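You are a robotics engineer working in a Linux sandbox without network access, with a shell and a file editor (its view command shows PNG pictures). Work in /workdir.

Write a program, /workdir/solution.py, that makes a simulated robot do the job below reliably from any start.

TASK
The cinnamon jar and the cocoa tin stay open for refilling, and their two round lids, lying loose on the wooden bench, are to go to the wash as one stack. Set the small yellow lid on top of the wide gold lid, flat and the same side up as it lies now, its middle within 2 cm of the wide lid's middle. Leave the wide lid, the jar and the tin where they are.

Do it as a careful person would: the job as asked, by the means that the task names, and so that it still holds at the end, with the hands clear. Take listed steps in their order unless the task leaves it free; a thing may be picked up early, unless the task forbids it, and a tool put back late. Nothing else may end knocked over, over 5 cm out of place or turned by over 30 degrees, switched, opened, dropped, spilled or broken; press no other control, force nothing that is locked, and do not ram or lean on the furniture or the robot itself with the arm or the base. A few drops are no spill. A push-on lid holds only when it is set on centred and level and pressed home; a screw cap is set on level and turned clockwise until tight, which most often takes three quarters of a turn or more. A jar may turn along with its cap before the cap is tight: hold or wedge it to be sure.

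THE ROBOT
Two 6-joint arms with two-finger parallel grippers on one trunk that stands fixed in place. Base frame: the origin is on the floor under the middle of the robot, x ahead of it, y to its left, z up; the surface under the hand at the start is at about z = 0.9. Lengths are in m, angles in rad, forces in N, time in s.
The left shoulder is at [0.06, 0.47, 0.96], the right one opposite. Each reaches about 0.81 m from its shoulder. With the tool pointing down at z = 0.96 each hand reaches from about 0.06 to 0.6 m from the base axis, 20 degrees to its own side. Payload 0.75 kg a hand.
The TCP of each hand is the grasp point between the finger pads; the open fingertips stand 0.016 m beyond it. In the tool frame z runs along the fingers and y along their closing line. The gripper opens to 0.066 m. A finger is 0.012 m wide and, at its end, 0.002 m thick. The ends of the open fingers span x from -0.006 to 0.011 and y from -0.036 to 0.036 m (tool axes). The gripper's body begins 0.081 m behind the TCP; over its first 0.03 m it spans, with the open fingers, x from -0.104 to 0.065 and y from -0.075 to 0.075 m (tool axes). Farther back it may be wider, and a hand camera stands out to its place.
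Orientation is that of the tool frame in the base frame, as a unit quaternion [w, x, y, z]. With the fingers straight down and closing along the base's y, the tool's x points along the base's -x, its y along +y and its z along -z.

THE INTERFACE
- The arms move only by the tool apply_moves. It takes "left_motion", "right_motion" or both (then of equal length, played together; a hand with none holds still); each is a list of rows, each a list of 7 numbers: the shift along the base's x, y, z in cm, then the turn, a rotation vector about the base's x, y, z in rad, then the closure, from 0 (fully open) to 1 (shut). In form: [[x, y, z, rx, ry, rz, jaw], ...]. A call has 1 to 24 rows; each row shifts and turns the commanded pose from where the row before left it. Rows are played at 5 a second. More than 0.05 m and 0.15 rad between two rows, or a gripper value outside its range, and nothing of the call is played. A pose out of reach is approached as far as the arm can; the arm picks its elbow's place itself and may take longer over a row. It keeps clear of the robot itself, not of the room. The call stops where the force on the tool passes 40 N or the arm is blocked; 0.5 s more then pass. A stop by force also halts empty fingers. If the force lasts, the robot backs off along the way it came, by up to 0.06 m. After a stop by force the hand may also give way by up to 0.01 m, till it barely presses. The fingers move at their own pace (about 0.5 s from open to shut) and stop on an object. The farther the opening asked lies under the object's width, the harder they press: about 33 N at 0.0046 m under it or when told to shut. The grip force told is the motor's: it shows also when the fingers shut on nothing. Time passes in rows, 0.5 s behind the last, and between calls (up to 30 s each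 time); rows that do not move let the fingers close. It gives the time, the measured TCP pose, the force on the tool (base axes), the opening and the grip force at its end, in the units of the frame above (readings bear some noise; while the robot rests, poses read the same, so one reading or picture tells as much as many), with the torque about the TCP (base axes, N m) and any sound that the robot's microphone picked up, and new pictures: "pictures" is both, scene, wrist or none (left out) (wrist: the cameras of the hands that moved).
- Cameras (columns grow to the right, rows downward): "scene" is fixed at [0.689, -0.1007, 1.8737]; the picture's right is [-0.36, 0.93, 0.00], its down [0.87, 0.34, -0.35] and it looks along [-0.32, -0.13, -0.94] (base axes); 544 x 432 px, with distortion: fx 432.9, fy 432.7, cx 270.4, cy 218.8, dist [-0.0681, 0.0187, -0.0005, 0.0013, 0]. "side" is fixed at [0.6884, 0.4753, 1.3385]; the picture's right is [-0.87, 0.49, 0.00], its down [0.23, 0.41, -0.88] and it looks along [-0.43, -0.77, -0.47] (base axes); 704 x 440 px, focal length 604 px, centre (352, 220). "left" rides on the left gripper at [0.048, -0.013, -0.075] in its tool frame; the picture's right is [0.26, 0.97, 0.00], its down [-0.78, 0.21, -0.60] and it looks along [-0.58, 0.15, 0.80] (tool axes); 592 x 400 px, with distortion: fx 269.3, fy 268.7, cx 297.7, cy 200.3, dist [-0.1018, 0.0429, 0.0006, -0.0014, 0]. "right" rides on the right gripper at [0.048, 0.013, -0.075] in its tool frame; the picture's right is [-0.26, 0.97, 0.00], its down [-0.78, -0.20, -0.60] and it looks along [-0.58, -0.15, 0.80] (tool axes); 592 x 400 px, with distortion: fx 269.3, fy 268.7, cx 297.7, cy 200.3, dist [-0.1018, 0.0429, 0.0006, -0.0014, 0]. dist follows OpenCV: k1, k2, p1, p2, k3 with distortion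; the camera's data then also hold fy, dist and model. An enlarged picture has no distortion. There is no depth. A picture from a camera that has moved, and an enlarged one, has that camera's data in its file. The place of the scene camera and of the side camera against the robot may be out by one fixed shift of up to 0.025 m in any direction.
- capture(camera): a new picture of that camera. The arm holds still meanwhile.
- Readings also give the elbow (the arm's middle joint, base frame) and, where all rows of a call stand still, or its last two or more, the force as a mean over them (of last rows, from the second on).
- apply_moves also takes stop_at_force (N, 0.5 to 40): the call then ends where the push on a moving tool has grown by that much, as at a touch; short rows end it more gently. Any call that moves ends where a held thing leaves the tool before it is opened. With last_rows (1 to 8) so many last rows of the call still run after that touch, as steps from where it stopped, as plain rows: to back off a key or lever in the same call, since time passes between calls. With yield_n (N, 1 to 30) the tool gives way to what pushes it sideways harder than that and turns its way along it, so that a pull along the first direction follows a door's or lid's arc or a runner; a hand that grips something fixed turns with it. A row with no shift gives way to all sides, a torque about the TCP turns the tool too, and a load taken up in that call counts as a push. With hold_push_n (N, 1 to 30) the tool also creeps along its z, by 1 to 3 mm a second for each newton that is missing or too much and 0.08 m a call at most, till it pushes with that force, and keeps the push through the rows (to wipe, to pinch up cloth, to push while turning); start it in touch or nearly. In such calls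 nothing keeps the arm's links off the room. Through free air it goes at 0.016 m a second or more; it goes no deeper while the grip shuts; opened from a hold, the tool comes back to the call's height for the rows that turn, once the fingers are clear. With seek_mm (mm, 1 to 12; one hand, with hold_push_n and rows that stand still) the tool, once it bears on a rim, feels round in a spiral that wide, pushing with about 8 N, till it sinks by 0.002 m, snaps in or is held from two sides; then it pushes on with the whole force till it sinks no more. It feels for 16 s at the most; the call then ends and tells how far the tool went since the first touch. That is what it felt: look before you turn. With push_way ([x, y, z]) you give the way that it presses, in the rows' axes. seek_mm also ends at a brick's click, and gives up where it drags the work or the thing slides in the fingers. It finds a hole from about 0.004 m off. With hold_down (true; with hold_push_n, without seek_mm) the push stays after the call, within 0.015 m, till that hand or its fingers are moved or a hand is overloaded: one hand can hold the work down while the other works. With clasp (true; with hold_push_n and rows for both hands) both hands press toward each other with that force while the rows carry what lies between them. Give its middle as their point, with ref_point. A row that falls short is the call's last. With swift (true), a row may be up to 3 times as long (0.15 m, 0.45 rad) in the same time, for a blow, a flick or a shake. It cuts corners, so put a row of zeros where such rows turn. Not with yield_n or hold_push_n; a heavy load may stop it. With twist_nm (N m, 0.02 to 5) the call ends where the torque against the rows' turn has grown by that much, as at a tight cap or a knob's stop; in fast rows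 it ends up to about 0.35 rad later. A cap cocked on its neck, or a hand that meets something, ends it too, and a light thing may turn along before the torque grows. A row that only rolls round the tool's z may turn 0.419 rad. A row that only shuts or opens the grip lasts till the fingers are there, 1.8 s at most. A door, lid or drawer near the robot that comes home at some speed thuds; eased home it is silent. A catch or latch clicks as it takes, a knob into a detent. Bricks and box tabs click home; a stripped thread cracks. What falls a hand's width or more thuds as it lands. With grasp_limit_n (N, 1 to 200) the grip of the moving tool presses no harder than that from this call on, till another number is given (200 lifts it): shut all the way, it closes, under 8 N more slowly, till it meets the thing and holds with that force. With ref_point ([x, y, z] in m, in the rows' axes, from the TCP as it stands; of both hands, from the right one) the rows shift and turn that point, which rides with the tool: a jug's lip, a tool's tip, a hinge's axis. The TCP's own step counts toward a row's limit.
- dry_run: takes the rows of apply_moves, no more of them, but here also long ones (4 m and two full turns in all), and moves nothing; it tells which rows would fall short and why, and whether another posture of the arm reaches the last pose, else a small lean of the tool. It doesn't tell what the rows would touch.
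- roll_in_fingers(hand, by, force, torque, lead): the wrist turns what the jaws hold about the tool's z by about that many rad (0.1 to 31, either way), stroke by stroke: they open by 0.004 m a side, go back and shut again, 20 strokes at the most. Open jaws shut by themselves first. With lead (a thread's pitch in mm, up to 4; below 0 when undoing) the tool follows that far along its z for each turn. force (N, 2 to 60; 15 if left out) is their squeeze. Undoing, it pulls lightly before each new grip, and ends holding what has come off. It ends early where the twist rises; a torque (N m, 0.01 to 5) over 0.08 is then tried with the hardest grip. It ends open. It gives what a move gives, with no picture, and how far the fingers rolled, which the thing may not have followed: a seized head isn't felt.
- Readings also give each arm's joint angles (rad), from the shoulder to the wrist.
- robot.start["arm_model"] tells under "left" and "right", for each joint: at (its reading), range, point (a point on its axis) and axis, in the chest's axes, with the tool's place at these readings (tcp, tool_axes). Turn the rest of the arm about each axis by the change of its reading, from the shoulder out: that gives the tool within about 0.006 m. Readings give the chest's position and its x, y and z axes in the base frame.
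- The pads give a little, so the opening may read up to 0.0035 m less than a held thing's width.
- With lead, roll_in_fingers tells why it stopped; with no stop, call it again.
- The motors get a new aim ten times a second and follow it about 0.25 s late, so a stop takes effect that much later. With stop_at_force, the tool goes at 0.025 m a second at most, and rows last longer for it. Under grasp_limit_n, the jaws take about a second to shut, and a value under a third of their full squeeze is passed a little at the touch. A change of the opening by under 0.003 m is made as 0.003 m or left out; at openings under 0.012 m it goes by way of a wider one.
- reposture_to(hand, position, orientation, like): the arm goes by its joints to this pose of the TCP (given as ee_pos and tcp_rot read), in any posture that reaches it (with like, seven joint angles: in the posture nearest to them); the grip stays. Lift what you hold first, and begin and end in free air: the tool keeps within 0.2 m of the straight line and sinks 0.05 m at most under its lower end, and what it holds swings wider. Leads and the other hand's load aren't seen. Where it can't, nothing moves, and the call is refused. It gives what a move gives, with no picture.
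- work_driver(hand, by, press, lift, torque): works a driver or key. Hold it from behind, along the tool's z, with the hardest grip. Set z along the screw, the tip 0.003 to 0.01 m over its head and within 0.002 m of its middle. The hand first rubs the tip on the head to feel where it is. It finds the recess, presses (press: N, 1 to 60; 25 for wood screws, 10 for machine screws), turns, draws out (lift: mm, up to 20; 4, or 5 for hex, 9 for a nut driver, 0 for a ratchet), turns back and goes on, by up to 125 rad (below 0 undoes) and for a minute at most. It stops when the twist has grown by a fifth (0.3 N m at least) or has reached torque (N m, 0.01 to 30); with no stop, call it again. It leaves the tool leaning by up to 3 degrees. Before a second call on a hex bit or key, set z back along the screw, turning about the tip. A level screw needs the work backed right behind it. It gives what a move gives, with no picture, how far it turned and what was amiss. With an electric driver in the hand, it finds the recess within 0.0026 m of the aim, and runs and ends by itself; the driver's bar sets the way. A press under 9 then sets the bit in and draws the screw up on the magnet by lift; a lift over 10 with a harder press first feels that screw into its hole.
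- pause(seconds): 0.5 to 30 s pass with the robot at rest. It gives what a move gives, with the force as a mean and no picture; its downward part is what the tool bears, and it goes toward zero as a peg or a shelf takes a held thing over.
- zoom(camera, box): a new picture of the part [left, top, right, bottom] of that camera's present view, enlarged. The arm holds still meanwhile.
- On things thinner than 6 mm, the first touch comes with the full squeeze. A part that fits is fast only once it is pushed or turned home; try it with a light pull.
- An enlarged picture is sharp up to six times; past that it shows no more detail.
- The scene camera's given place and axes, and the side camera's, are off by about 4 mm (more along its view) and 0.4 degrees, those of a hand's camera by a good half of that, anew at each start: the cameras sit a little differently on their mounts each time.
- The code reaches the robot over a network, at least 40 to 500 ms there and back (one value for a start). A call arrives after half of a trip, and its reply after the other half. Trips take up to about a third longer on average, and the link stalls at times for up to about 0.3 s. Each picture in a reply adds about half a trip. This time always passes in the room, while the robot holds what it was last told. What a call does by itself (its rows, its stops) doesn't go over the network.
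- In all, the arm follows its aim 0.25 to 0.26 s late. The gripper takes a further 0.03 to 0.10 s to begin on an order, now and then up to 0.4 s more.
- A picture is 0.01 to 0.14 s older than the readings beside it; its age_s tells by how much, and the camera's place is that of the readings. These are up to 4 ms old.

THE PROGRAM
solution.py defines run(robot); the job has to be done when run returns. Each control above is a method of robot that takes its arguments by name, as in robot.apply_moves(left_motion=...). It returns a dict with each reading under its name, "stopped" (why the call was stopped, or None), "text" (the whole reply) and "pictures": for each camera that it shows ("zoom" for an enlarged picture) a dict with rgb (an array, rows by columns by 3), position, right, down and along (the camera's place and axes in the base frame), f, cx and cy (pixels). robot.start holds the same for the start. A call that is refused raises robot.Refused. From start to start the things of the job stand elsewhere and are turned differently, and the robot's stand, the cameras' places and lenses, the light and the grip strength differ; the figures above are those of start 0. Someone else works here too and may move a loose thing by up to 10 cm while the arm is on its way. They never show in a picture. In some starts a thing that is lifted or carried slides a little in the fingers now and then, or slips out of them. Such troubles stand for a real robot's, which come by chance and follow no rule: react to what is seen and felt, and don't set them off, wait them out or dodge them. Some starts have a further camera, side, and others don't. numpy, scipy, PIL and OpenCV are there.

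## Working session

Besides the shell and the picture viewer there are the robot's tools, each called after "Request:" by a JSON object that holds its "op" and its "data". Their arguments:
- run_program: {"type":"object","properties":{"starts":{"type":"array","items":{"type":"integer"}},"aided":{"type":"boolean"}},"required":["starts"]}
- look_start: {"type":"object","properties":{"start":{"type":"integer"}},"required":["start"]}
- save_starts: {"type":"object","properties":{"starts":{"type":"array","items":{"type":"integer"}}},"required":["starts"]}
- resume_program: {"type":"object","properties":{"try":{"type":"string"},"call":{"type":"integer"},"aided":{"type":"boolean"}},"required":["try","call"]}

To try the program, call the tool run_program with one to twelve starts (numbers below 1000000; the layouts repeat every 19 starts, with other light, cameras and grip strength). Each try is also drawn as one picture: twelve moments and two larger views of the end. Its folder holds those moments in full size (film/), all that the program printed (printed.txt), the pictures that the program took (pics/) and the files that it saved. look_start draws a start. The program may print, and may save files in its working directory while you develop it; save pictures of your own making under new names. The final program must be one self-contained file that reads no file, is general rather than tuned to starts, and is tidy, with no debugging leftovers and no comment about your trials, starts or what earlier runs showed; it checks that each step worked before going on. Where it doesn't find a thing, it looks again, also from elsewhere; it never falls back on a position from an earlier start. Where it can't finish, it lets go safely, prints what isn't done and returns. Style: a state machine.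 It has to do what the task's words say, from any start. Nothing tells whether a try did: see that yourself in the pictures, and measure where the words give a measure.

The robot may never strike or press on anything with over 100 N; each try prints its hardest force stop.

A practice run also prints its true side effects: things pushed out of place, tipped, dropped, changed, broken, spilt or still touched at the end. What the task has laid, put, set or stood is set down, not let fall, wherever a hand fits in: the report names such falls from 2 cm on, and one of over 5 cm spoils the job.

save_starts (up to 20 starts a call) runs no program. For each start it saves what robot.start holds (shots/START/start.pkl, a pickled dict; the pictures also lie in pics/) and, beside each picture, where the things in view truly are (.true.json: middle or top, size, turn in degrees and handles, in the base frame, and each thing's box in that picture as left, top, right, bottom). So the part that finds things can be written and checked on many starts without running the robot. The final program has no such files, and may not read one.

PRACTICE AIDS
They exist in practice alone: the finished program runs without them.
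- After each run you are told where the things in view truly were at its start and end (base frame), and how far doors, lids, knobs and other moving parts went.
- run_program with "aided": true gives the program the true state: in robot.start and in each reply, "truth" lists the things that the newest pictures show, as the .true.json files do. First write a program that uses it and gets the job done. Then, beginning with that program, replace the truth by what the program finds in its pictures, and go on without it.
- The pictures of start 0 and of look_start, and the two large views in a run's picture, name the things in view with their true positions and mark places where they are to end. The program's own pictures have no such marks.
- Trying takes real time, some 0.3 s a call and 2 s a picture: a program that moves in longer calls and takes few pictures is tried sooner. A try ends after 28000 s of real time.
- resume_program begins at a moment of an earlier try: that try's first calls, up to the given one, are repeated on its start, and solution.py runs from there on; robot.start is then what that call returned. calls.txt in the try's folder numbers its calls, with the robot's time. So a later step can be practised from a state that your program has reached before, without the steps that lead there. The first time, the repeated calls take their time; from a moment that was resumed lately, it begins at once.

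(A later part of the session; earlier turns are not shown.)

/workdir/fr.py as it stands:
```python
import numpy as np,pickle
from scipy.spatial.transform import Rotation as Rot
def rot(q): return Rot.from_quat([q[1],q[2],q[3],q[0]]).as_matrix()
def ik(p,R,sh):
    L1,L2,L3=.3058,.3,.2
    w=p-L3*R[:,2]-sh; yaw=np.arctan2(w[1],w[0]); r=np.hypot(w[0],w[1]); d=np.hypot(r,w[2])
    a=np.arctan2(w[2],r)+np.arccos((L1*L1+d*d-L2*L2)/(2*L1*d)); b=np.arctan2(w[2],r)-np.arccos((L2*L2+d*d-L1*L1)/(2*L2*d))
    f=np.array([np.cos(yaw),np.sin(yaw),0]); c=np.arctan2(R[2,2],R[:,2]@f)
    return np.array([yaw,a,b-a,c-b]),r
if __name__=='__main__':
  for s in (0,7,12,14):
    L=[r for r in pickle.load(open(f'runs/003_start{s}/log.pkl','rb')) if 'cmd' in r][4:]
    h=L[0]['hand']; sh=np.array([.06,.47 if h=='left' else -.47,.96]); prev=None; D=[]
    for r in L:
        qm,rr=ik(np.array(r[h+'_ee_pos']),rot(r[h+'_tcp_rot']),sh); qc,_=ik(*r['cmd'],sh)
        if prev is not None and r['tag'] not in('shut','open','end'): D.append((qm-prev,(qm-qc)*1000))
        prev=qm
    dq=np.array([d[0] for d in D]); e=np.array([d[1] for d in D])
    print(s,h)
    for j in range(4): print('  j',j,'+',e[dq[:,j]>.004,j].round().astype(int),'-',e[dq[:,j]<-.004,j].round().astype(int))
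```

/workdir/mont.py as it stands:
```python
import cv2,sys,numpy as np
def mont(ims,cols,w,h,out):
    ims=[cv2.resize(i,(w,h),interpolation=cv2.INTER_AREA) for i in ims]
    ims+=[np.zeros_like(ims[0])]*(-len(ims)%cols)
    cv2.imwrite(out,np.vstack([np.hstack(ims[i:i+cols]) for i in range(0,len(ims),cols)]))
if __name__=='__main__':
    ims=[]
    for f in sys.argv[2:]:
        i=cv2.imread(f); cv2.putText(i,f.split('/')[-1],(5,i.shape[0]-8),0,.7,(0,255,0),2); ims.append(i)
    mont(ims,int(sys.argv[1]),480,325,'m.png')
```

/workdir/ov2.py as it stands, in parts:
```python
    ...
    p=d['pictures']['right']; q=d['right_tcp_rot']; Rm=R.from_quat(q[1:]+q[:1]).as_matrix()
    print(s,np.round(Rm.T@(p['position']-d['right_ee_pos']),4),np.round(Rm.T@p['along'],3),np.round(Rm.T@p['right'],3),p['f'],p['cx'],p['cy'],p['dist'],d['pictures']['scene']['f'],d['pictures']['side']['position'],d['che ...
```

```bash
cd /workdir; cat > vis.py <<'E'
import cv2
import numpy as np
from collections import namedtuple
from scipy.optimize import least_squares
from scipy.spatial.transform import Rotation

UP = np.array([0.0, 0.0, 1.0])
BENCH_Z = 0.9
Shape = namedtuple("Shape", "radius height fillet shiny")
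SMALL = Shape(0.0195, 0.018, 0.0015, False)
WIDE = Shape(0.0425, 0.018, 0.003, True)
Fit = namedtuple("Fit", "top axis support seen")

def unit(v):
    return v / np.linalg.norm(v, axis=-1, keepdims=True)

def turn(rotvec):
    return Rotation.from_rotvec(rotvec).as_matrix()

def sample(image, uv, border=np.nan):
    """Bilinear values of a one-channel image at pixel positions of any shape."""
    from scipy.ndimage import map_coordinates
    return map_coordinates(image, [uv[..., 1], uv[..., 0]], order=1, cval=border)

class View:
    """A picture freed of lens distortion, with its camera and colour features."""

    def __init__(self, picture):
        self.origin = np.array(picture["position"], float)
        self.axes = np.array([picture[k] for k in ("right", "down", "along")], float)
        self.focal = np.array([picture["f"], picture.get("fy", picture["f"])], float)
        self.centre = np.array([picture["cx"], picture["cy"]], float)
        rgb = np.asarray(picture["rgb"], np.float32)
        if picture.get("dist") is not None:
            matrix = np.array([[self.focal[0], 0, self.centre[0]], [0, self.focal[1], self.centre[1]], [0, 0, 1]])
            rgb = cv2.undistort(rgb, matrix, np.array(picture["dist"], float))
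        self.rgb = cv2.GaussianBlur(rgb, (0, 0), 0.8)
        red, green, blue = cv2.split(self.rgb)
        self.hue = np.clip((green - blue) / (np.maximum(red - blue, 0) + 5), 0, 1.1)
        self.ratio = np.clip(green / (red + 1), 0, 1.1)
        self.light = np.log(green + 20)
        self.colourful = (red - blue > 0.42 * red) & (red - blue > 40)
        wood = self.colourful & (self.hue > 0.33) & (self.hue < 0.75)
        self.wood_hue = np.median(self.hue[wood]) if wood.any() else 0.55

    def project(self, points):
        local = (points - self.origin) @ self.axes.T
        return self.centre + self.focal * local[..., :2] / np.maximum(local[..., 2:], 1e-3)

    def lid_colour(self):
        red, green, blue = cv2.split(self.rgb)
        yellow = np.clip((self.hue - self.wood_hue - 0.08) / 0.08, 0, 1) * (green - blue > 30) * (green < 1.08 * red)
        glare = np.minimum(red, green) > 235
        return yellow.astype(np.float32), np.maximum(yellow, glare).astype(np.float32)

CELL = 0.002
def bench_grid(cell):
    x, y = np.meshgrid(np.arange(0.15, 0.86, cell), np.arange(-0.55, 0.55, cell), indexing="ij")
    return np.dstack([x, y, np.full_like(x, BENCH_Z)])

def ring_mean(image, inner, outer):
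    span = np.arange(-int(outer / CELL), int(outer / CELL) + 1) * CELL
    distance = np.hypot(*np.meshgrid(span, span))
    kernel = ((distance >= inner) & (distance <= outer)).astype(np.float32)
    return cv2.filter2D(image, -1, kernel / kernel.sum(), borderType=cv2.BORDER_CONSTANT)

def spot_scores(view, shape):
    grid = bench_grid(CELL) + shape.height * UP
    yellow, lid = (sample(m, view.project(grid), 0) for m in view.lid_colour())
    r = shape.radius
    score = ring_mean(lid, 0, r) - 1.5 * ring_mean(lid, r + 0.003, r + 0.012)
    score -= np.maximum(0, 0.4 - ring_mean(yellow, 0.75 * r, r))
    return grid, score

def outline(view, shape, top, axis):
    """Pixels on a lid's visible edges, their outward normals, and which belong to its top face."""
    sight = view.origin - top
    near = unit(sight - (sight @ axis) * axis)
    across = np.cross(axis, near)
    core = shape.radius - shape.fillet
    edge = np.arccos(min(1.0, shape.radius / max(sight @ near, 1e-6)))

    def rim(angles, depth):
        radial = np.outer(np.cos(angles), near) + np.outer(np.sin(angles), across)
        points = top + core * radial - np.outer(depth + 0 * angles, axis)
        rays = view.origin - points
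        return points, radial, np.arctan2(rays @ axis, np.sum(rays * radial, 1))

    points, radial, rise = rim(np.linspace(0, 2 * np.pi, 60, endpoint=False), shape.fillet)
    slope = np.maximum(rise - np.pi / 2, np.minimum(rise / 2, np.pi / 2 - rise) if shape.shiny else 0.35)
    parts = [(points, radial, slope, np.cross(axis, radial))]
    if not shape.shiny and edge > 0.5:
        points, radial, rise = rim(np.linspace(-edge, edge, 24), shape.height - shape.fillet)
        parts.append((points, radial, rise - np.pi / 2, np.cross(axis, radial)))
        for side in (-1, 1):
            points, radial, rise = rim(np.full(6, side * edge), np.linspace(0.25, 0.8, 6) * shape.height)
            parts.append((points, radial, 0 * rise, np.tile(side * axis, (6, 1))))
    points, radial, slope, tangent = (np.concatenate(p) for p in zip(*parts))
    points = points + shape.fillet * (radial * np.cos(slope)[:, None] + np.outer(np.sin(slope), axis))
    return points, tangent, np.arange(len(points)) < 60

def normals(view, points, tangent):
    along = unit(view.project(points + 1e-4 * tangent) - view.project(points))
    return np.stack([-along[:, 1], along[:, 0]], 1)

def edge_strength(view, uv, normal, on_top, reach, hidden):
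    """How much yellower the picture is just inside than just outside each point; nan where unseen."""
    def drop(image):
        return sample(image, uv - reach * normal) - sample(image, uv + reach * normal)
    return drop(view.hue + hidden) * np.where(on_top, 0.5, 1.5) + 0.7 * on_top * drop(view.ratio)

def fit_lid(view, shape, top, axis, search, hidden=None, tilt_sigma=0.06, dbg=None):
    blocked = (~view.colourful & (view.rgb[..., 0] < 110))
    if hidden is not None:
        blocked = blocked | hidden
    hidden = np.where(cv2.dilate(blocked.astype(np.uint8), np.ones((3, 3), np.uint8)), np.nan, 0).astype(np.float32)
    points, tangent, on_top = outline(view, shape, top, axis)
    normal = normals(view, points, tangent)
    distance = np.linalg.norm(top - view.origin)
    ray = unit(top - view.origin)
    first = unit(np.cross(ray, view.axes[1])); second = np.cross(ray, first)
    step = max(2.0 * distance / view.focal[0], search / 14)
    span = np.arange(-int(search / step), int(search / step) + 1) * step
    deep = np.linspace(-1, 1, 9) * min(search, 0.03)
    shifts = np.stack(np.meshgrid(span, span, deep), -1).reshape(-1, 3) @ np.array([first, second, ray])
    reach = 1.0 + step * view.focal[0] / distance
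    strength = edge_strength(view, view.project(points + shifts[:, None]), normal, on_top, reach, hidden)
    score = np.nansum(np.clip(strength, -0.1, 0.1), 1)
    start = top + shifts[np.argmax(score)]
    a = unit(np.cross(axis, [0.0, 1.0, 0.0])); b = np.cross(axis, a)

    def pose(x):
        return start + x[:3] * 1e-3, unit(axis + tilt_sigma * (x[3] * a + x[4] * b))

    x = np.zeros(5)
    for width in (reach + 3, 4.0, 3.0):
        here, tilt = pose(x)
        points, tangent, on_top = outline(view, shape, here, tilt)
        normal, uv = normals(view, points, tangent), view.project(points)
        offsets = np.arange(-width, width + 0.01, 0.25)
        probes = uv + offsets[:, None, None] * normal
        sideways = normal[:, ::-1] * [1, -1]
        strength = np.mean([edge_strength(view, probes + k * sideways, normal, on_top, 1.5, hidden) for k in (-1.5, 0, 1.5)], 0)
        seen = np.isfinite(strength).all(0)
        strength = np.nan_to_num(strength)
        best = strength.argmax(0)
        found = uv + offsets[best, None] * normal
        weight = np.clip(strength.max(0) / 0.08, 0, 1) * seen * (best > 0) * (best < len(offsets) - 1)

        def misfit(x):
            centre, new_tilt = pose(x)
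            moved = centre + (points - here) @ turn(np.cross(tilt, new_tilt)).T
            return np.sum((view.project(moved) - found) * normal, 1)

        x = least_squares(lambda x: np.concatenate([weight * misfit(x), x[:3] / 50, x[3:]]), x, loss="cauchy", f_scale=1.0).x
    good = (weight > 0.4) & (np.abs(misfit(x)) < 1.5)
    if dbg is not None: dbg.update(uv=found + misfit(x)[:, None] * normal, good=good, seen=seen, res=misfit(x))
    return Fit(*pose(x), good.sum() / max(seen.sum(), 1), seen.mean())
E
cat > t1.py <<'E'
from vis import *
import pickle,json,glob,sys
rows=[]
for s in sorted(int(p.split('/')[1]) for p in glob.glob('shots/*')):
    d=pickle.load(open(f'shots/{s}/start.pkl','rb')); v=View(d['pictures']['scene'])
    T=sorted([t for t in json.load(open(f'shots/{s}/pics/000_scene.true.json'))['things'] if t['name']=='lid'],key=lambda t:t['size'][0])
    o=f'{s} wh {v.wood_hue:.2f}'
    for sh,t in zip((SMALL,WIDE),T):
        g,sc=spot_scores(v,sh); i=np.unravel_index(sc.argmax(),sc.shape)
        far=np.linalg.norm(g[...,:2]-t['centre'][:2],axis=2)>.04
        o+=f' | {((g[i]-t["centre"])[:2]*1000).round()} {sc.max():.2f} next {sc[far].max():.2f}'
    print(o)
E
python3 t1.py
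cat > t2.py <<'E'
from vis import *
import pickle,time
from mont import mont
from fr import rot
ims=[]
for s in (0,7,12,14):
    L=pickle.load(open(f'runs/003_start{s}/log.pkl','rb'))
    tr=L[0]['truth']; tr=tr['things'] if isinstance(tr,dict) else tr
    S,W=[np.array(t['centre'])+.009*UP for t in sorted([t for t in tr if t['name']=='lid'],key=lambda t:t['size'][0])]
    for i in (7,8,9,10,11,14,18,19,20,21,22):
        r=L[i];h=r['hand'];v=View(r['pictures'][h]); R=rot(r[h+'_tcp_rot']);p=np.array(r[h+'_ee_pos']); dbg={}
        t=time.time()
        if i<17: f=fit_lid(v,SMALL,S,UP,.02,dbg=dbg); T=S; held=(R.T@(f.top-p),R.T@f.axis); ex=(held[0]*1000).round(1)
        else:
            pts=outline(v,SMALL,p+R@held[0],R@held[1])[0]; m=np.zeros(v.hue.shape,np.uint8); cv2.fillConvexPoly(m,cv2.convexHull(v.project(pts).astype(np.int32)),1)
            f=fit_lid(v,WIDE,W,UP,.02,hidden=m>0,dbg=dbg); T=W; ex=((p+R@(held[0]-.018*held[1])-f.top)*1000).round(1)
        print(s,i,((f.top-T)*1000).round(1),np.degrees(f.axis[:2]).round(1),f'{f.support:.2f} {f.seen:.2f}',ex)
        if i in(8,11,18,20):
            im=cv2.resize(v.rgb[0:220,150:450,::-1].astype(np.uint8),None,fx=2,fy=2)
            for u,g,se in zip(dbg['uv'],dbg['good'],dbg['seen']): cv2.circle(im,(int((u[0]-150)*2+1),int(u[1]*2+1)),2,(255,0,0) if g else (0,0,255) if se else (255,255,255),-1)
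            ims.append(im)
mont(ims,4,375,275,'m.png');print(time.time()-t)
E
python3 t2.py
```

```text
0 wh 0.53 | [-14.  10.] 0.92 next 0.45 | [-16.  12.] 0.92 next 0.22
1 wh 0.49 | [8. 6.] 0.96 next 0.21 | [10.  4.] 0.84 next 0.07
2 wh 0.50 | [-14.   8.] 0.95 next 0.12 | [-14.   8.] 0.88 next 0.16
3 wh 0.51 | [-6. 14.] 0.97 next 0.10 | [-4. 16.] 0.88 next -0.04
4 wh 0.53 | [-14.  -2.] 0.96 next 0.10 | [-14.  -2.] 0.84 next 0.18
5 wh 0.52 | [8. 8.] 0.97 next 0.19 | [8. 8.] 0.84 next -0.03
6 wh 0.49 | [16. 12.] 0.88 next 0.46 | [14. 14.] 0.91 next 0.23
7 wh 0.51 | [  6. -10.] 0.93 next 0.10 | [ 6. -8.] 0.88 next 0.06
8 wh 0.49 | [10.  2.] 0.95 next 0.43 | [10.  4.] 0.91 next 0.08
9 wh 0.53 | [12. 18.] 0.96 next 0.18 | [10. 18.] 0.87 next 0.27
10 wh 0.49 | [-16.  14.] 0.97 next 0.13 | [-16.  14.] 0.87 next 0.27
11 wh 0.54 | [-20. -12.] 0.92 next 0.24 | [-20. -14.] 0.86 next 0.35
12 wh 0.52 | [-10.   6.] 0.98 next 0.11 | [-10.   4.] 0.87 next 0.09
13 wh 0.53 | [12.  6.] 0.90 next -0.01 | [10.  4.] 0.63 next -0.07
14 wh 0.52 | [-2. 16.] 0.96 next 0.20 | [-2. 18.] 0.83 next -0.02
15 wh 0.51 | [-14.   0.] 0.96 next 0.11 | [-14.  -2.] 0.86 next 0.13
16 wh 0.50 | [  4. -18.] 0.94 next 0.11 | [  4. -18.] 0.87 next 0.21
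17 wh 0.44 | [14. -8.] 0.76 next 0.48 | [14. -6.] 0.91 next 0.20
18 wh 0.51 | [10. 14.] 0.98 next 0.11 | [10. 14.] 0.87 next 0.17
19 wh 0.52 | [-24.  -4.] 0.94 next 0.16 | [-22.  -8.] 0.79 next 0.19
0 7 [-5.3  5.3 -1.7] [0.9 3.8] 0.97 1.00 [ 10.5  10.6 117.1]
0 8 [-7.5  7.  -1.5] [1.  3.1] 0.90 1.00 [-5.1 10.5 70.2]
0 9 [-8.4  7.8 -1.4] [0.8 3.5] 0.76 1.00 [-0.  11.3 34.8]
0 10 [-9.1  8.2 -1.7] [0.1 3.6] 0.77 1.00 [ 0.1 11.4 18.9]
0 11 [-9.1  8.4 -1.7] [0.  2.4] 0.72 1.00 [ 0.1 11.4  6. ]
0 14 [-2.8 -0.3 -1.1] [0.6 2. ] 0.86 0.82 [1.9 1.3 4.5]
0 18 [-0.3 10.8 -8.1] [0.2 2.6] 1.00 0.58 [-33.3 -41.5  30. ]
0 19 [-1.9  9.2 -7. ] [-0.1  2.7] 0.95 0.68 [-12.5 -21.4  20.3]
0 20 [-2.1  8.8 -6.8] [-1.3  2.6] 0.70 0.72 [ -4.3 -13.3  11.8]
0 21 [-2.5  8.7 -6.5] [-1.1  2.9] 0.66 0.68 [ -2.5 -11.7   4.8]
0 22 [-2.4  8.9 -6.6] [-1.2  2.9] 0.64 0.70 [ -2.5 -11.6   4.4]
7 7 [  1.8   4.4 -10.8] [-0.1 -5.6] 0.99 1.00 [ 11.8   3.7 122.9]
7 8 [  1.3   1.8 -10.3] [-0.2 -4.8] 0.95 1.00 [ 1.3  4.4 75.1]
7 9 [ 0.4  1.3 -8.8] [-0.2 -4.9] 0.78 1.00 [ 5.2  2.6 42.8]
7 10 [-0.2  0.5 -8.4] [-0.8 -5.3] 0.69 1.00 [ 4.1  1.4 24.4]
7 11 [-0.3  0.4 -8.4] [-0.6 -5.1] 0.66 1.00 [ 3.1  1.1 12.6]
7 14 [-0.1  1.  -7.9] [-0.3 -4.8] 0.74 0.83 [ 3.1  1.7 11.2]
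7 18 [  8.   -4.1 -15.3] [-1.8 -3.6] 0.95 0.65 [-40.3  34.9  49. ]
7 19 [  6.3  -3.8 -12.1] [-1.6 -4. ] 0.98 0.68 [-19.4  17.6  19.8]
7 20 [  7.   -4.6 -13. ] [ 0.1 -2.4] 0.68 0.73 [-8.8  9.4 12.7]
7 21 [  7.   -4.6 -12.6] [ 0.5 -2.5] 0.72 0.72 [-8.   8.3  6.1]
7 22 [  7.7  -5.3 -12.5] [ 0.  -2.8] 0.74 0.72 [-7.6  7.8  5.7]
12 7 [ 2.1  0.6 -0.2] [2.8 3.3] 1.00 1.00 [  4.2  -3.2 123.8]
12 8 [0.3 1.3 0.4] [1.6 2.8] 0.98 1.00 [-1.4  0.1 69.3]
12 9 [-0.5  1.6  0.6] [2.1 3.8] 0.94 1.00 [-2.2  1.5 36.8]
12 10 [-1.   1.8  0.7] [2.9 2.3] 0.80 1.00 [-1.2  2.4 18.3]
12 11 [-1.4  1.9  0.9] [2.1 2.3] 0.72 1.00 [-1.5  3.3  5.4]
12 14 [-0.5 -0.2  1.6] [2.2 2.9] 0.80 0.69 [-2.4  0.2  2.6]
12 18 [  8.1  14.1 -14.9] [-0.3 -0.5] 1.00 0.18 [-32.6 -47.8  42.6]
12 19 [ 3.2  6.4 -3.9] [-1.7 -1.2] 0.97 0.53 [-13.7 -19.   20.7]
12 20 [ 2.5  5.9 -3.8] [-1.3 -0.4] 0.91 0.58 [-6.1 -9.2 15. ]
12 21 [ 2.1  5.9 -3. ] [-1.8 -1. ] 1.00 0.52 [-4.3 -7.5  6.4]
12 22 [ 2.2  6.  -3.2] [-1.6 -0.6] 0.94 0.52 [-3.1 -6.2  4.6]
14 7 [3.  6.3 5.9] [2.3 0.5] 0.95 1.00 [ -2.6   3.2 118.1]
14 8 [2.5 3.8 5.2] [ 2.9 -0.1] 0.88 1.00 [-8.   0.6 69.6]
14 9 [2.1 2.4 4.9] [1.8 0.3] 0.82 1.00 [-12.7   0.4  32.4]
14 10 [1.6 2.3 4.4] [ 1.8 -0.2] 0.78 1.00 [-5.7  0.1 16.5]
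14 11 [1.8 1.7 3.8] [ 1.7 -0.7] 0.77 1.00 [-6.1 -0.4  5.2]
14 14 [2.4 1.2 4.3] [ 1.1 -1. ] 0.83 0.81 [-5.3 -1.3  4.1]
14 18 [ 8.3 10.3 -0.5] [ 1.1 -2. ] 0.85 0.57 [-34.4 -39.3  29.3]
14 19 [6.2 9.1 0.2] [-0.3 -2.3] 0.88 0.67 [-14.6 -19.6  18.3]
14 20 [5.7 8.4 0.5] [-0.  -1.9] 0.83 0.70 [ -7.1 -10.6   9.1]
14 21 [5.6 8.  0.7] [-0.4 -2.2] 0.78 0.68 [-4.  -7.2  3.3]
14 22 [5.6 8.  0.5] [ 0. -2.] 0.80 0.68 [-3.9 -6.8  3.4]
0.19111013412475586
```

View /workdir/m.png

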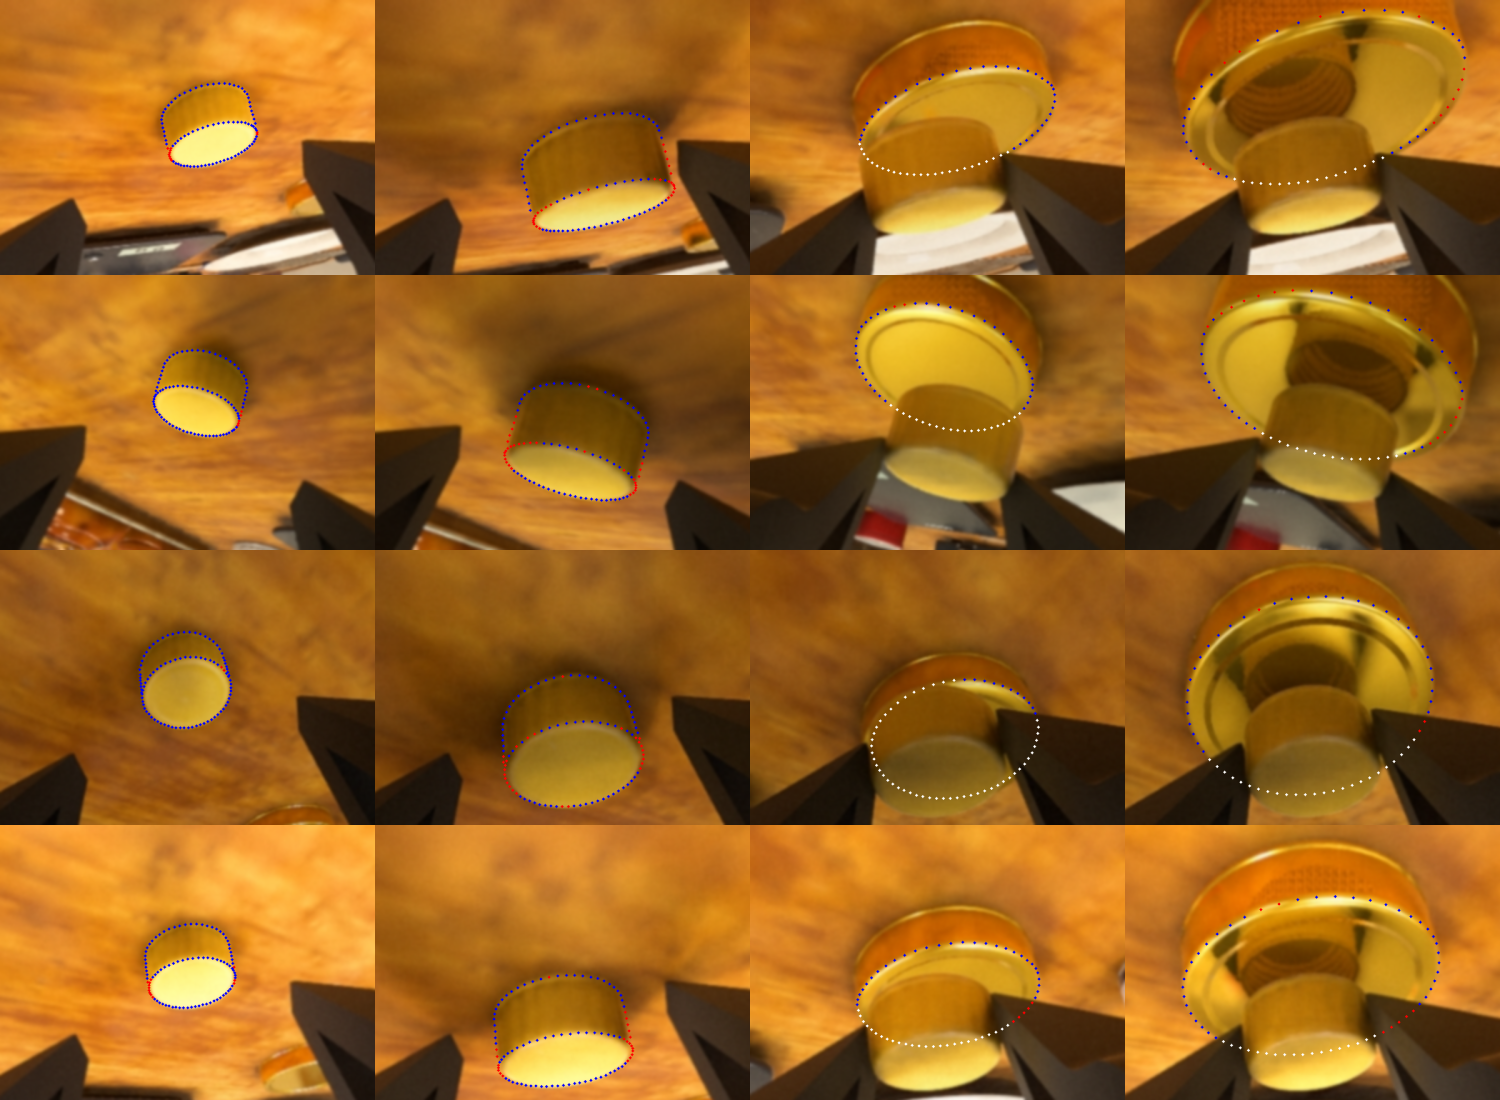

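```bash
cd /workdir; python3 - <<'E'
import pickle,cv2
from mont import mont
ims=[]
for s in (7,12):
    L=pickle.load(open(f'runs/003_start{s}/log.pkl','rb')); ims.append(L[30]['pictures']['zoom']['rgb'][:,:,::-1]); print(ims[-1].shape)
mont(ims,2,600,450,'m2.png')
E
```

```text
(440, 704, 3)
(440, 704, 3)
```

View /workdir/m2.png

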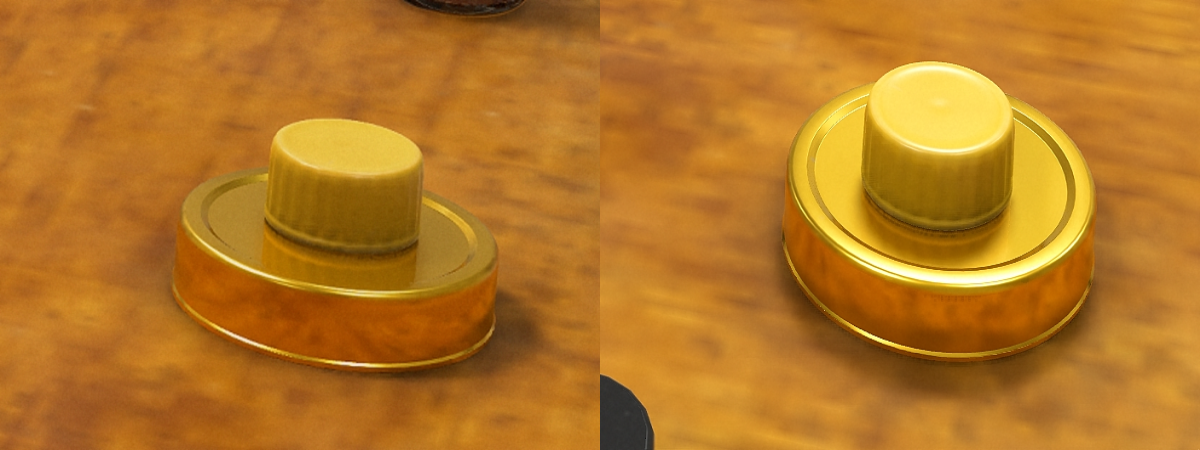

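```bash
cd /workdir; cat > t3.py <<'E'
from vis import *
import pickle,itertools
from fr import rot
D={}
for s in (0,7,12,14):
    L=pickle.load(open(f'runs/003_start{s}/log.pkl','rb'))
    tr=L[0]['truth']; tr=tr['things'] if isinstance(tr,dict) else tr
    S,W=[np.array(t['centre'])+.009*UP for t in sorted([t for t in tr if t['name']=='lid'],key=lambda t:t['size'][0])]
    D[s]=(L,S,W,{i:View(L[i]['pictures'][L[i]['hand']]) for i in(7,8,9,11)})
    v=View(L[5]['pictures']['zoom']); a=fit_lid(v,SMALL,S,UP,.03,tilt_sigma=.005); b=fit_lid(v,WIDE,W,UP,.03,tilt_sigma=.005)
    for k in range(3): a=fit_lid(v,SMALL,a.top,UP,.003,tilt_sigma=.005); b=fit_lid(v,WIDE,b.top,UP,.003,tilt_sigma=.005)
    ra,rb=[(f.top-v.origin)/(v.origin-f.top)[2] for f in(a,b)]; H=np.linalg.norm(S-W)/np.linalg.norm(ra-rb)
    print(s,'radii',SMALL.radius*H/(v.origin-a.top)[2],WIDE.radius*H/(v.origin-b.top)[2],a.support,b.support)
for h,fl in itertools.product((.017,.018,.019,.020),(.001,.002,.003)):
    sh=Shape(.0195,h,fl,False); sup=[];sc=[]
    for s,(L,S,W,V) in D.items():
        F={i:fit_lid(v,sh,S,UP,.016) for i,v in V.items()}; sup+=[f.support for f in F.values()]
        dc=V[11].origin-V[7].origin; dm=(F[7].top-V[7].origin)-(F[11].top-V[11].origin); sc.append(np.linalg.norm(dc)/np.linalg.norm(dm))
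    print(h,fl,np.mean(sup).round(3),np.round(sc,3))
E
python3 t3.py
```

```text
0 radii 0.01847938936779732 0.03945965440057464 0.7916666666666666 1.0
7 radii 0.01917036765680975 0.03926662188651861 0.9166666666666666 1.0
12 radii 0.01918133312307451 0.03972819663132963 0.9166666666666666 1.0
14 radii 0.018487600711807353 0.039207113529003725 0.7916666666666666 1.0
0.017 0.001 0.811 [0.993 1.046 0.987 1.027]
0.017 0.002 0.755 [0.973 0.979 1.021 1.039]
0.017 0.003 0.708 [0.938 0.962 1.013 0.955]
0.018 0.001 0.903 [0.984 0.989 0.982 0.988]
0.018 0.002 0.819 [0.995 1.047 0.995 1.034]
0.018 0.003 0.756 [0.971 1.014 1.022 1.033]
0.019 0.001 0.943 [0.973 0.982 0.981 0.976]
0.019 0.002 0.904 [0.992 0.995 0.989 0.995]
0.019 0.003 0.821 [1.002 1.015 1.015 1.039]
0.02 0.001 0.902 [0.964 0.978 0.983 0.965]
0.02 0.002 0.952 [0.981 0.987 0.986 0.984]
0.02 0.003 0.923 [1.    1.001 0.993 1.005]
```

```bash
cd /workdir; sed -i 's/^SMALL = .*/SMALL = Shape(0.0191, 0.0187, 0.0012, False)/; s/^WIDE = .*/WIDE = Shape(0.0396, 0.018, 0.002, True)/' vis.py; python3 t2.py | awk '$2==7||$2==9||$2==11||$2==14||$2==19||$2==21||$2==22'; cat > t4.py <<'E'
from vis import *
import pickle
from fr import rot
for h in('left','right'):
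  P=[]
  for s in range(20):
    d=pickle.load(open(f'shots/{s}/start.pkl','rb')); v=View(d['pictures'][h]); P.append(v.rgb[...,0]/np.percentile(v.rgb[...,0],90))
  m=np.clip(np.mean(P,0)*300,0,255).astype(np.uint8); im=cv2.cvtColor(cv2.resize(m,None,fx=3,fy=3),cv2.COLOR_GRAY2BGR)
  R=rot(d[h+'_tcp_rot']);p=np.array(d[h+'_ee_pos'])
  for y in(-.033,.033):
    for x,z,c in((.006,.016,(0,0,255)),(-.006,.016,(0,255,0)),(0,0,(255,0,0)),(.011,0,(0,255,255))):
        u=v.project(p+R@[x,y,z])*3+1; cv2.circle(im,(int(u[0]),int(u[1])),3,c,-1)
  cv2.imwrite(h+'.png',im[240:720,400:1400])
cv2.imwrite('m2.png',cv2.resize(np.hstack([cv2.imread('left.png'),cv2.imread('right.png')]),None,fx=.7,fy=.7))
E
python3 t4.py
```

```text
0 7 [-4.6  5.8 -2.3] [-0.   2.8] 0.98 1.00 [ 10.3  10.7 118.2]
0 9 [-7.9  8.  -1.5] [0.9 2.6] 0.95 1.00 [-0.3 11.3 35.2]
0 11 [-7.4  9.2 -2.2] [-0.8  2. ] 0.78 1.00 [-0.9 11.1  7.7]
0 14 [-1.9  0.1 -1.4] [-0.   1.6] 0.89 0.85 [1.4 1.1 5.5]
0 19 [-7.5  4.3 -3.2] [-0.4  2.5] 0.90 0.70 [ -5.8 -15.8  16.1]
0 21 [-7.5  4.6 -3.7] [-1.3  2.7] 0.68 0.68 [ 3.5 -6.8  1.7]
0 22 [-7.3  4.7 -3.9] [-1.4  2.7] 0.67 0.70 [ 3.5 -6.7  1.3]
7 7 [  1.7   4.5 -10.6] [-0.9 -4.7] 1.00 1.00 [ 11.8   3.7 122.7]
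7 9 [ 1.1  0.8 -9.3] [-1.  -4.1] 0.93 1.00 [ 5.   3.  43.8]
7 11 [ 0.6 -0.3 -8.8] [-1.1 -4.5] 0.85 1.00 [ 2.6  1.4 13.7]
7 14 [ 0.7  0.3 -8.4] [-0.9 -4.4] 0.89 0.84 [ 2.7  1.9 12.2]
7 19 [-0.3  0.1 -7.7] [-1.5 -3.9] 0.98 0.70 [-11.7  13.1  15. ]
7 21 [ 0.9 -1.1 -9. ] [ 0.3 -2.6] 0.68 0.73 [-0.8  4.3  2. ]
7 22 [ 1.1 -1.2 -7.5] [-1.7 -3.8] 0.88 0.70 [0.1 3.1 0.3]
12 7 [ 1.1 -0.3  1.8] [1.9 2.5] 0.99 1.00 [  4.7  -3.  121.5]
12 9 [-0.9  1.2  1.1] [1.5 2.7] 0.98 1.00 [-1.9  1.5 36.1]
12 11 [-1.8  1.8  1.2] [1.2 2.1] 0.90 1.00 [-1.2  3.4  5. ]
12 14 [-0.2 -0.2  1.3] [1.3 2.2] 0.88 0.69 [-2.5  0.   3. ]
12 19 [-1.3  1.6  2. ] [-1.4 -0.9] 0.97 0.53 [ -8.6 -13.9  14.5]
12 21 [-1.7  1.9  1.8] [-1.5 -0.6] 1.00 0.52 [ 0.1 -3.2  1.3]
12 22 [-1.5  2.   1.5] [-1.1 -0.2] 0.94 0.52 [ 1.2 -1.9 -0.4]
14 7 [3.2 6.4 5.6] [ 1.3 -0.5] 0.95 1.00 [ -2.7   3.2 118.4]
14 9 [2.5 2.3 4.8] [ 1.6 -0.8] 0.95 1.00 [-12.8   0.1  32.7]
14 11 [2.6 2.1 3.4] [ 0.9 -1.6] 0.92 1.00 [-6.6 -0.7  6.1]
14 14 [3.5 1.7 3.7] [-0.  -1.3] 0.90 0.82 [-6.  -1.6  5.3]
14 19 [0.5 4.1 4.4] [-0.2 -2.1] 0.88 0.68 [ -7.6 -13.7  13.5]
14 21 [0.6 3.8 3.9] [-0.2 -2. ] 0.78 0.68 [ 2.4 -2.2 -0.6]
14 22 [0.7 3.8 3.9] [-0.  -2.1] 0.83 0.68 [ 2.5 -1.8 -0.5]
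```

View /workdir/m2.png

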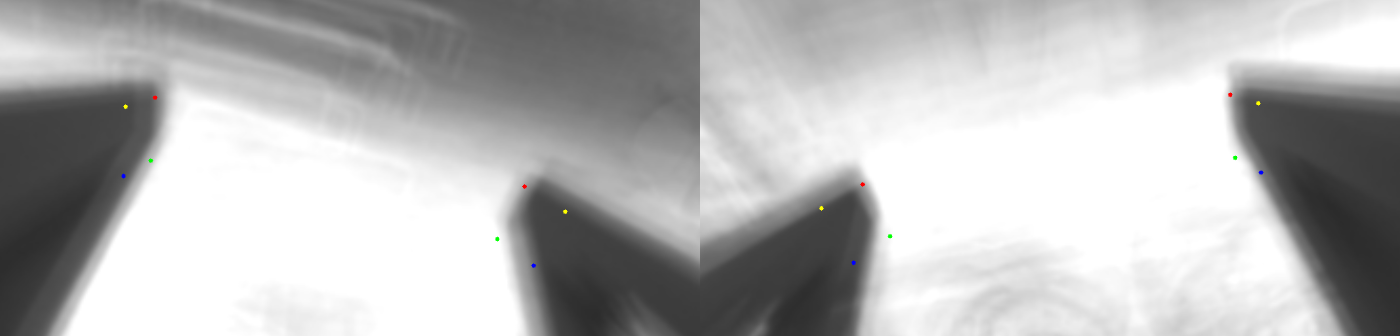

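Request:
{"op": "save_starts", "data": {"starts": [20,21,22,23,24,25,26,27,28,29,30,31,32,33,34,35,36,37,38,39]}}

```text
shots/20: start.pkl, pics/000_scene.true.json, pics/000_right.true.json, pics/000_left.true.json, pics/000_side.true.json
shots/21: start.pkl, pics/000_scene.true.json, pics/000_right.true.json, pics/000_left.true.json, pics/000_side.true.json
shots/22: start.pkl, pics/000_scene.true.json, pics/000_right.true.json, pics/000_left.true.json, pics/000_side.true.json
shots/23: start.pkl, pics/000_scene.true.json, pics/000_right.true.json, pics/000_left.true.json, pics/000_side.true.json
shots/24: start.pkl, pics/000_scene.true.json, pics/000_right.true.json, pics/000_left.true.json, pics/000_side.true.json
shots/25: start.pkl, pics/000_scene.true.json, pics/000_right.true.json, pics/000_left.true.json, pics/000_side.true.json
shots/26: start.pkl, pics/000_scene.true.json, pics/000_right.true.json, pics/000_left.true.json, pics/000_side.true.json
shots/27: start.pkl, pics/000_scene.true.json, pics/000_right.true.json, pics/000_left.true.json, pics/000_side.true.json
shots/28: start.pkl, pics/000_scene.true.json, pics/000_right.true.json, pics/000_left.true.json, pics/000_side.true.json
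shots/29: start.pkl, pics/000_scene.true.json, pics/000_right.true.json, pics/000_left.true.json, pics/000_side.true.json
shots/30: start.pkl, pics/000_scene.true.json, pics/000_right.true.json, pics/000_left.true.json, pics/000_side.true.json
shots/31: start.pkl, pics/000_scene.true.json, pics/000_right.true.json, pics/000_left.true.json, pics/000_side.true.json
shots/32: start.pkl, pics/000_scene.true.json, pics/000_right.true.json, pics/000_left.true.json, pics/000_side.true.json
shots/33: start.pkl, pics/000_scene.true.json, pics/000_right.true.json, pics/000_left.true.json, pics/000_side.true.json
shots/34: start.pkl, pics/000_scene.true.json, pics/000_right.true.json, pics/000_left.true.json, pics/000_side.true.json
shots/35: start.pkl, pics/000_scene.true.json, pics/000_right.true.json, pics/000_left.true.json, pics/000_side.true.json
shots/36: start.pkl, pics/000_scene.true.json, pics/000_right.true.json, pics/000_left.true.json, pics/000_side.true.json
shots/37: start.pkl, pics/000_scene.true.json, pics/000_right.true.json, pics/000_left.true.json, pics/000_side.true.json
shots/38: start.pkl, pics/000_scene.true.json, pics/000_right.true.json, pics/000_left.true.json, pics/000_side.true.json
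shots/39: start.pkl, pics/000_scene.true.json, pics/000_right.true.json, pics/000_left.true.json, pics/000_side.true.json
```

Request:
{"op": "save_starts", "data": {"starts": [5040,5041,5042,5043,5044,5045,5046,5047,5048,5049,5050,5051,5052,5053,5054,5055,5056,5057,5058,5059]}}

```text
shots/5040: start.pkl, pics/000_scene.true.json, pics/000_right.true.json, pics/000_left.true.json, pics/000_side.true.json
shots/5041: start.pkl, pics/000_scene.true.json, pics/000_right.true.json, pics/000_left.true.json, pics/000_side.true.json
shots/5042: start.pkl, pics/000_scene.true.json, pics/000_right.true.json, pics/000_left.true.json, pics/000_side.true.json
shots/5043: start.pkl, pics/000_scene.true.json, pics/000_right.true.json, pics/000_left.true.json, pics/000_side.true.json
shots/5044: start.pkl, pics/000_scene.true.json, pics/000_right.true.json, pics/000_left.true.json, pics/000_side.true.json
shots/5045: start.pkl, pics/000_scene.true.json, pics/000_right.true.json, pics/000_left.true.json, pics/000_side.true.json
shots/5046: start.pkl, pics/000_scene.true.json, pics/000_right.true.json, pics/000_left.true.json, pics/000_side.true.json
shots/5047: start.pkl, pics/000_scene.true.json, pics/000_right.true.json, pics/000_left.true.json, pics/000_side.true.json
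shots/5048: start.pkl, pics/000_scene.true.json, pics/000_right.true.json, pics/000_left.true.json, pics/000_side.true.json
shots/5049: start.pkl, pics/000_scene.true.json, pics/000_right.true.json, pics/000_left.true.json, pics/000_side.true.json
shots/5050: start.pkl, pics/000_scene.true.json, pics/000_right.true.json, pics/000_left.true.json, pics/000_side.true.json
shots/5051: start.pkl, pics/000_scene.true.json, pics/000_right.true.json, pics/000_left.true.json, pics/000_side.true.json
shots/5052: start.pkl, pics/000_scene.true.json, pics/000_right.true.json, pics/000_left.true.json, pics/000_side.true.json
shots/5053: start.pkl, pics/000_scene.true.json, pics/000_right.true.json, pics/000_left.true.json, pics/000_side.true.json
shots/5054: start.pkl, pics/000_scene.true.json, pics/000_right.true.json, pics/000_left.true.json, pics/000_side.true.json
shots/5055: start.pkl, pics/000_scene.true.json, pics/000_right.true.json, pics/000_left.true.json, pics/000_side.true.json
shots/5056: start.pkl, pics/000_scene.true.json, pics/000_right.true.json, pics/000_left.true.json, pics/000_side.true.json
shots/5057: start.pkl, pics/000_scene.true.json, pics/000_right.true.json, pics/000_left.true.json, pics/000_side.true.json
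shots/5058: start.pkl, pics/000_scene.true.json, pics/000_right.true.json, pics/000_left.true.json, pics/000_side.true.json
shots/5059: start.pkl, pics/000_scene.true.json, pics/000_right.true.json, pics/000_left.true.json, pics/000_side.true.json
```

```bash
cd /workdir; python3 t1.py | python3 -c "
import sys,re
for l in sys.stdin:
    v=re.findall(r'\] (\S+) next (\S+)',l); v=[float(x) for p in v for x in p]
    if len(v)<4 or v[0]<.85 or v[1]>.4 or v[2]<.75 or v[3]>.35: print(l,end='')
"
cat > t5.py <<'E'
from vis import *
import pickle,json,sys
from mont import mont
def disc(radius):
    size = 2 * int(radius / CELL) + 1
    return cv2.getStructuringElement(cv2.MORPH_ELLIPSE, (size, size))
def morph(mask, how, radius):
    return cv2.morphologyEx(mask.astype(np.uint8), how, disc(radius)) > 0
def clutter(view, lids):
    grid = bench_grid(CELL); uv = view.project(grid)
    red, blue, hue = (sample(m, uv, 0) for m in (view.rgb[..., 0], view.rgb[..., 2], view.hue))
    seen = red > 0
    pale = blue / (red + 1); light = np.log(red + 20)
    wood = (pale < 0.55) & (red > 70) & (np.abs(hue - view.wood_hue) < 0.2)
    count, labels, stats, _ = cv2.connectedComponentsWithStats(morph(wood, cv2.MORPH_OPEN, 0.02).astype(np.uint8))
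    plain = labels == 1 + np.argmax(stats[1:, cv2.CC_STAT_AREA])
    bench = cv2.fillConvexPoly(np.zeros(red.shape, np.uint8), cv2.convexHull(cv2.findNonZero(plain.astype(np.uint8))), 1)
    bench = morph(bench, cv2.MORPH_ERODE, 0.012)
    def off(m):
        w = plain.astype(np.float32)
        return m - cv2.GaussianBlur(m * w, (0, 0), 20) / (cv2.GaussianBlur(w, (0, 0), 20) + 1e-6)
    odd = ~wood | (np.abs(off(pale)) > 0.16) | (off(light) < -0.4)
    for top, r in lids: odd &= np.linalg.norm(grid[..., :2] - top[:2], axis=2) > r + 0.014
    odd = morph(morph(odd & bench, cv2.MORPH_CLOSE, 0.01), cv2.MORPH_OPEN, 0.008)
    flat = morph(morph(odd | ~seen, cv2.MORPH_OPEN, 0.06), cv2.MORPH_DILATE, 0.025) & odd
    return bench, odd, flat, uv, grid
ims=[]
for s in map(int,sys.argv[1:]):
    d=pickle.load(open(f'shots/{s}/start.pkl','rb')); v=View(d['pictures']['scene']); lids=[]
    for sh in(SMALL,WIDE):
        g,sc=spot_scores(v,sh); lids.append((g[np.unravel_index(sc.argmax(),sc.shape)],sh.radius))
    bench,odd,flat,uv,grid=clutter(v,lids)
    im=np.dstack([sample(v.rgb[...,k],uv,0) for k in(2,1,0)]).astype(np.uint8)
    for m,c in((bench,(0,255,0)),(flat,(255,0,0)),(odd&~flat,(255,0,255))):
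        cv2.drawContours(im,cv2.findContours(m.astype(np.uint8),cv2.RETR_LIST,cv2.CHAIN_APPROX_NONE)[0],-1,c,2)
    cv2.putText(im,str(s),(5,25),0,1,(0,255,0),2); ims.append(im)
mont(ims,5,310,200,'m.png')
E
python3 t5.py 0 1 2 8 12 13 14 15 17 33 34 35 5040 5041 5048 5049 5050 5051 5052 5056
```

```text
0 wh 0.53 | [-14.  10.] 0.91 next 0.43 | [-16.  12.] 0.99 next 0.19
6 wh 0.49 | [16. 12.] 0.87 next 0.45 | [14. 14.] 0.98 next 0.21
8 wh 0.49 | [10.  2.] 0.94 next 0.41 | [10.  4.] 0.98 next 0.08
17 wh 0.44 | [14. -8.] 0.74 next 0.47 | [14. -6.] 0.92 next 0.29
21 wh 0.50 | [4. 4.] 0.94 next 0.55 | [4. 2.] 0.98 next 0.09
26 wh 0.48 | [6. 8.] 0.98 next 0.49 | [4. 6.] 0.98 next 0.33
29 wh 0.52 | [-18. -16.] 0.93 next 0.49 | [-20. -16.] 0.94 next 0.32
30 wh 0.54 | [-18.  -4.] 0.97 next 0.46 | [-18.  -6.] 0.99 next 0.18
32 wh 0.52 | [ 10. -18.] 0.95 next 0.44 | [ 10. -18.] 0.99 next 0.25
34 wh 0.56 | [ -8. -16.] 0.98 next 0.53 | [ -8. -16.] 0.99 next 0.13
35 wh 0.48 | [  2. -14.] 0.97 next 0.51 | [  2. -14.] 0.99 next 0.11
36 wh 0.43 | [8. 2.] 0.78 next 0.25 | [6. 4.] 0.91 next 0.27
5041 wh 0.50 | [18. -2.] 0.98 next 0.56 | [16. -2.] 0.99 next 0.16
5042 wh 0.53 | [ 10. -18.] 0.93 next 0.05 | [ 12. -18.] 0.33 next -0.01
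5044 wh 0.52 | [ 6. 20.] 0.93 next 0.55 | [ 4. 20.] 0.98 next 0.23
5048 wh 0.47 | [  4. -16.] 0.91 next 0.43 | [  2. -14.] 0.96 next 0.14
5050 wh 0.51 | [-10.  22.] 0.66 next 0.10 | [-14.  18.] 0.96 next 0.28
5052 wh 0.47 | [12.  4.] 0.77 next 0.48 | [12.  6.] 0.93 next 0.24
5059 wh 0.53 | [-14.  -4.] 0.93 next 0.47 | [-16.  -6.] 0.97 next 0.07
```

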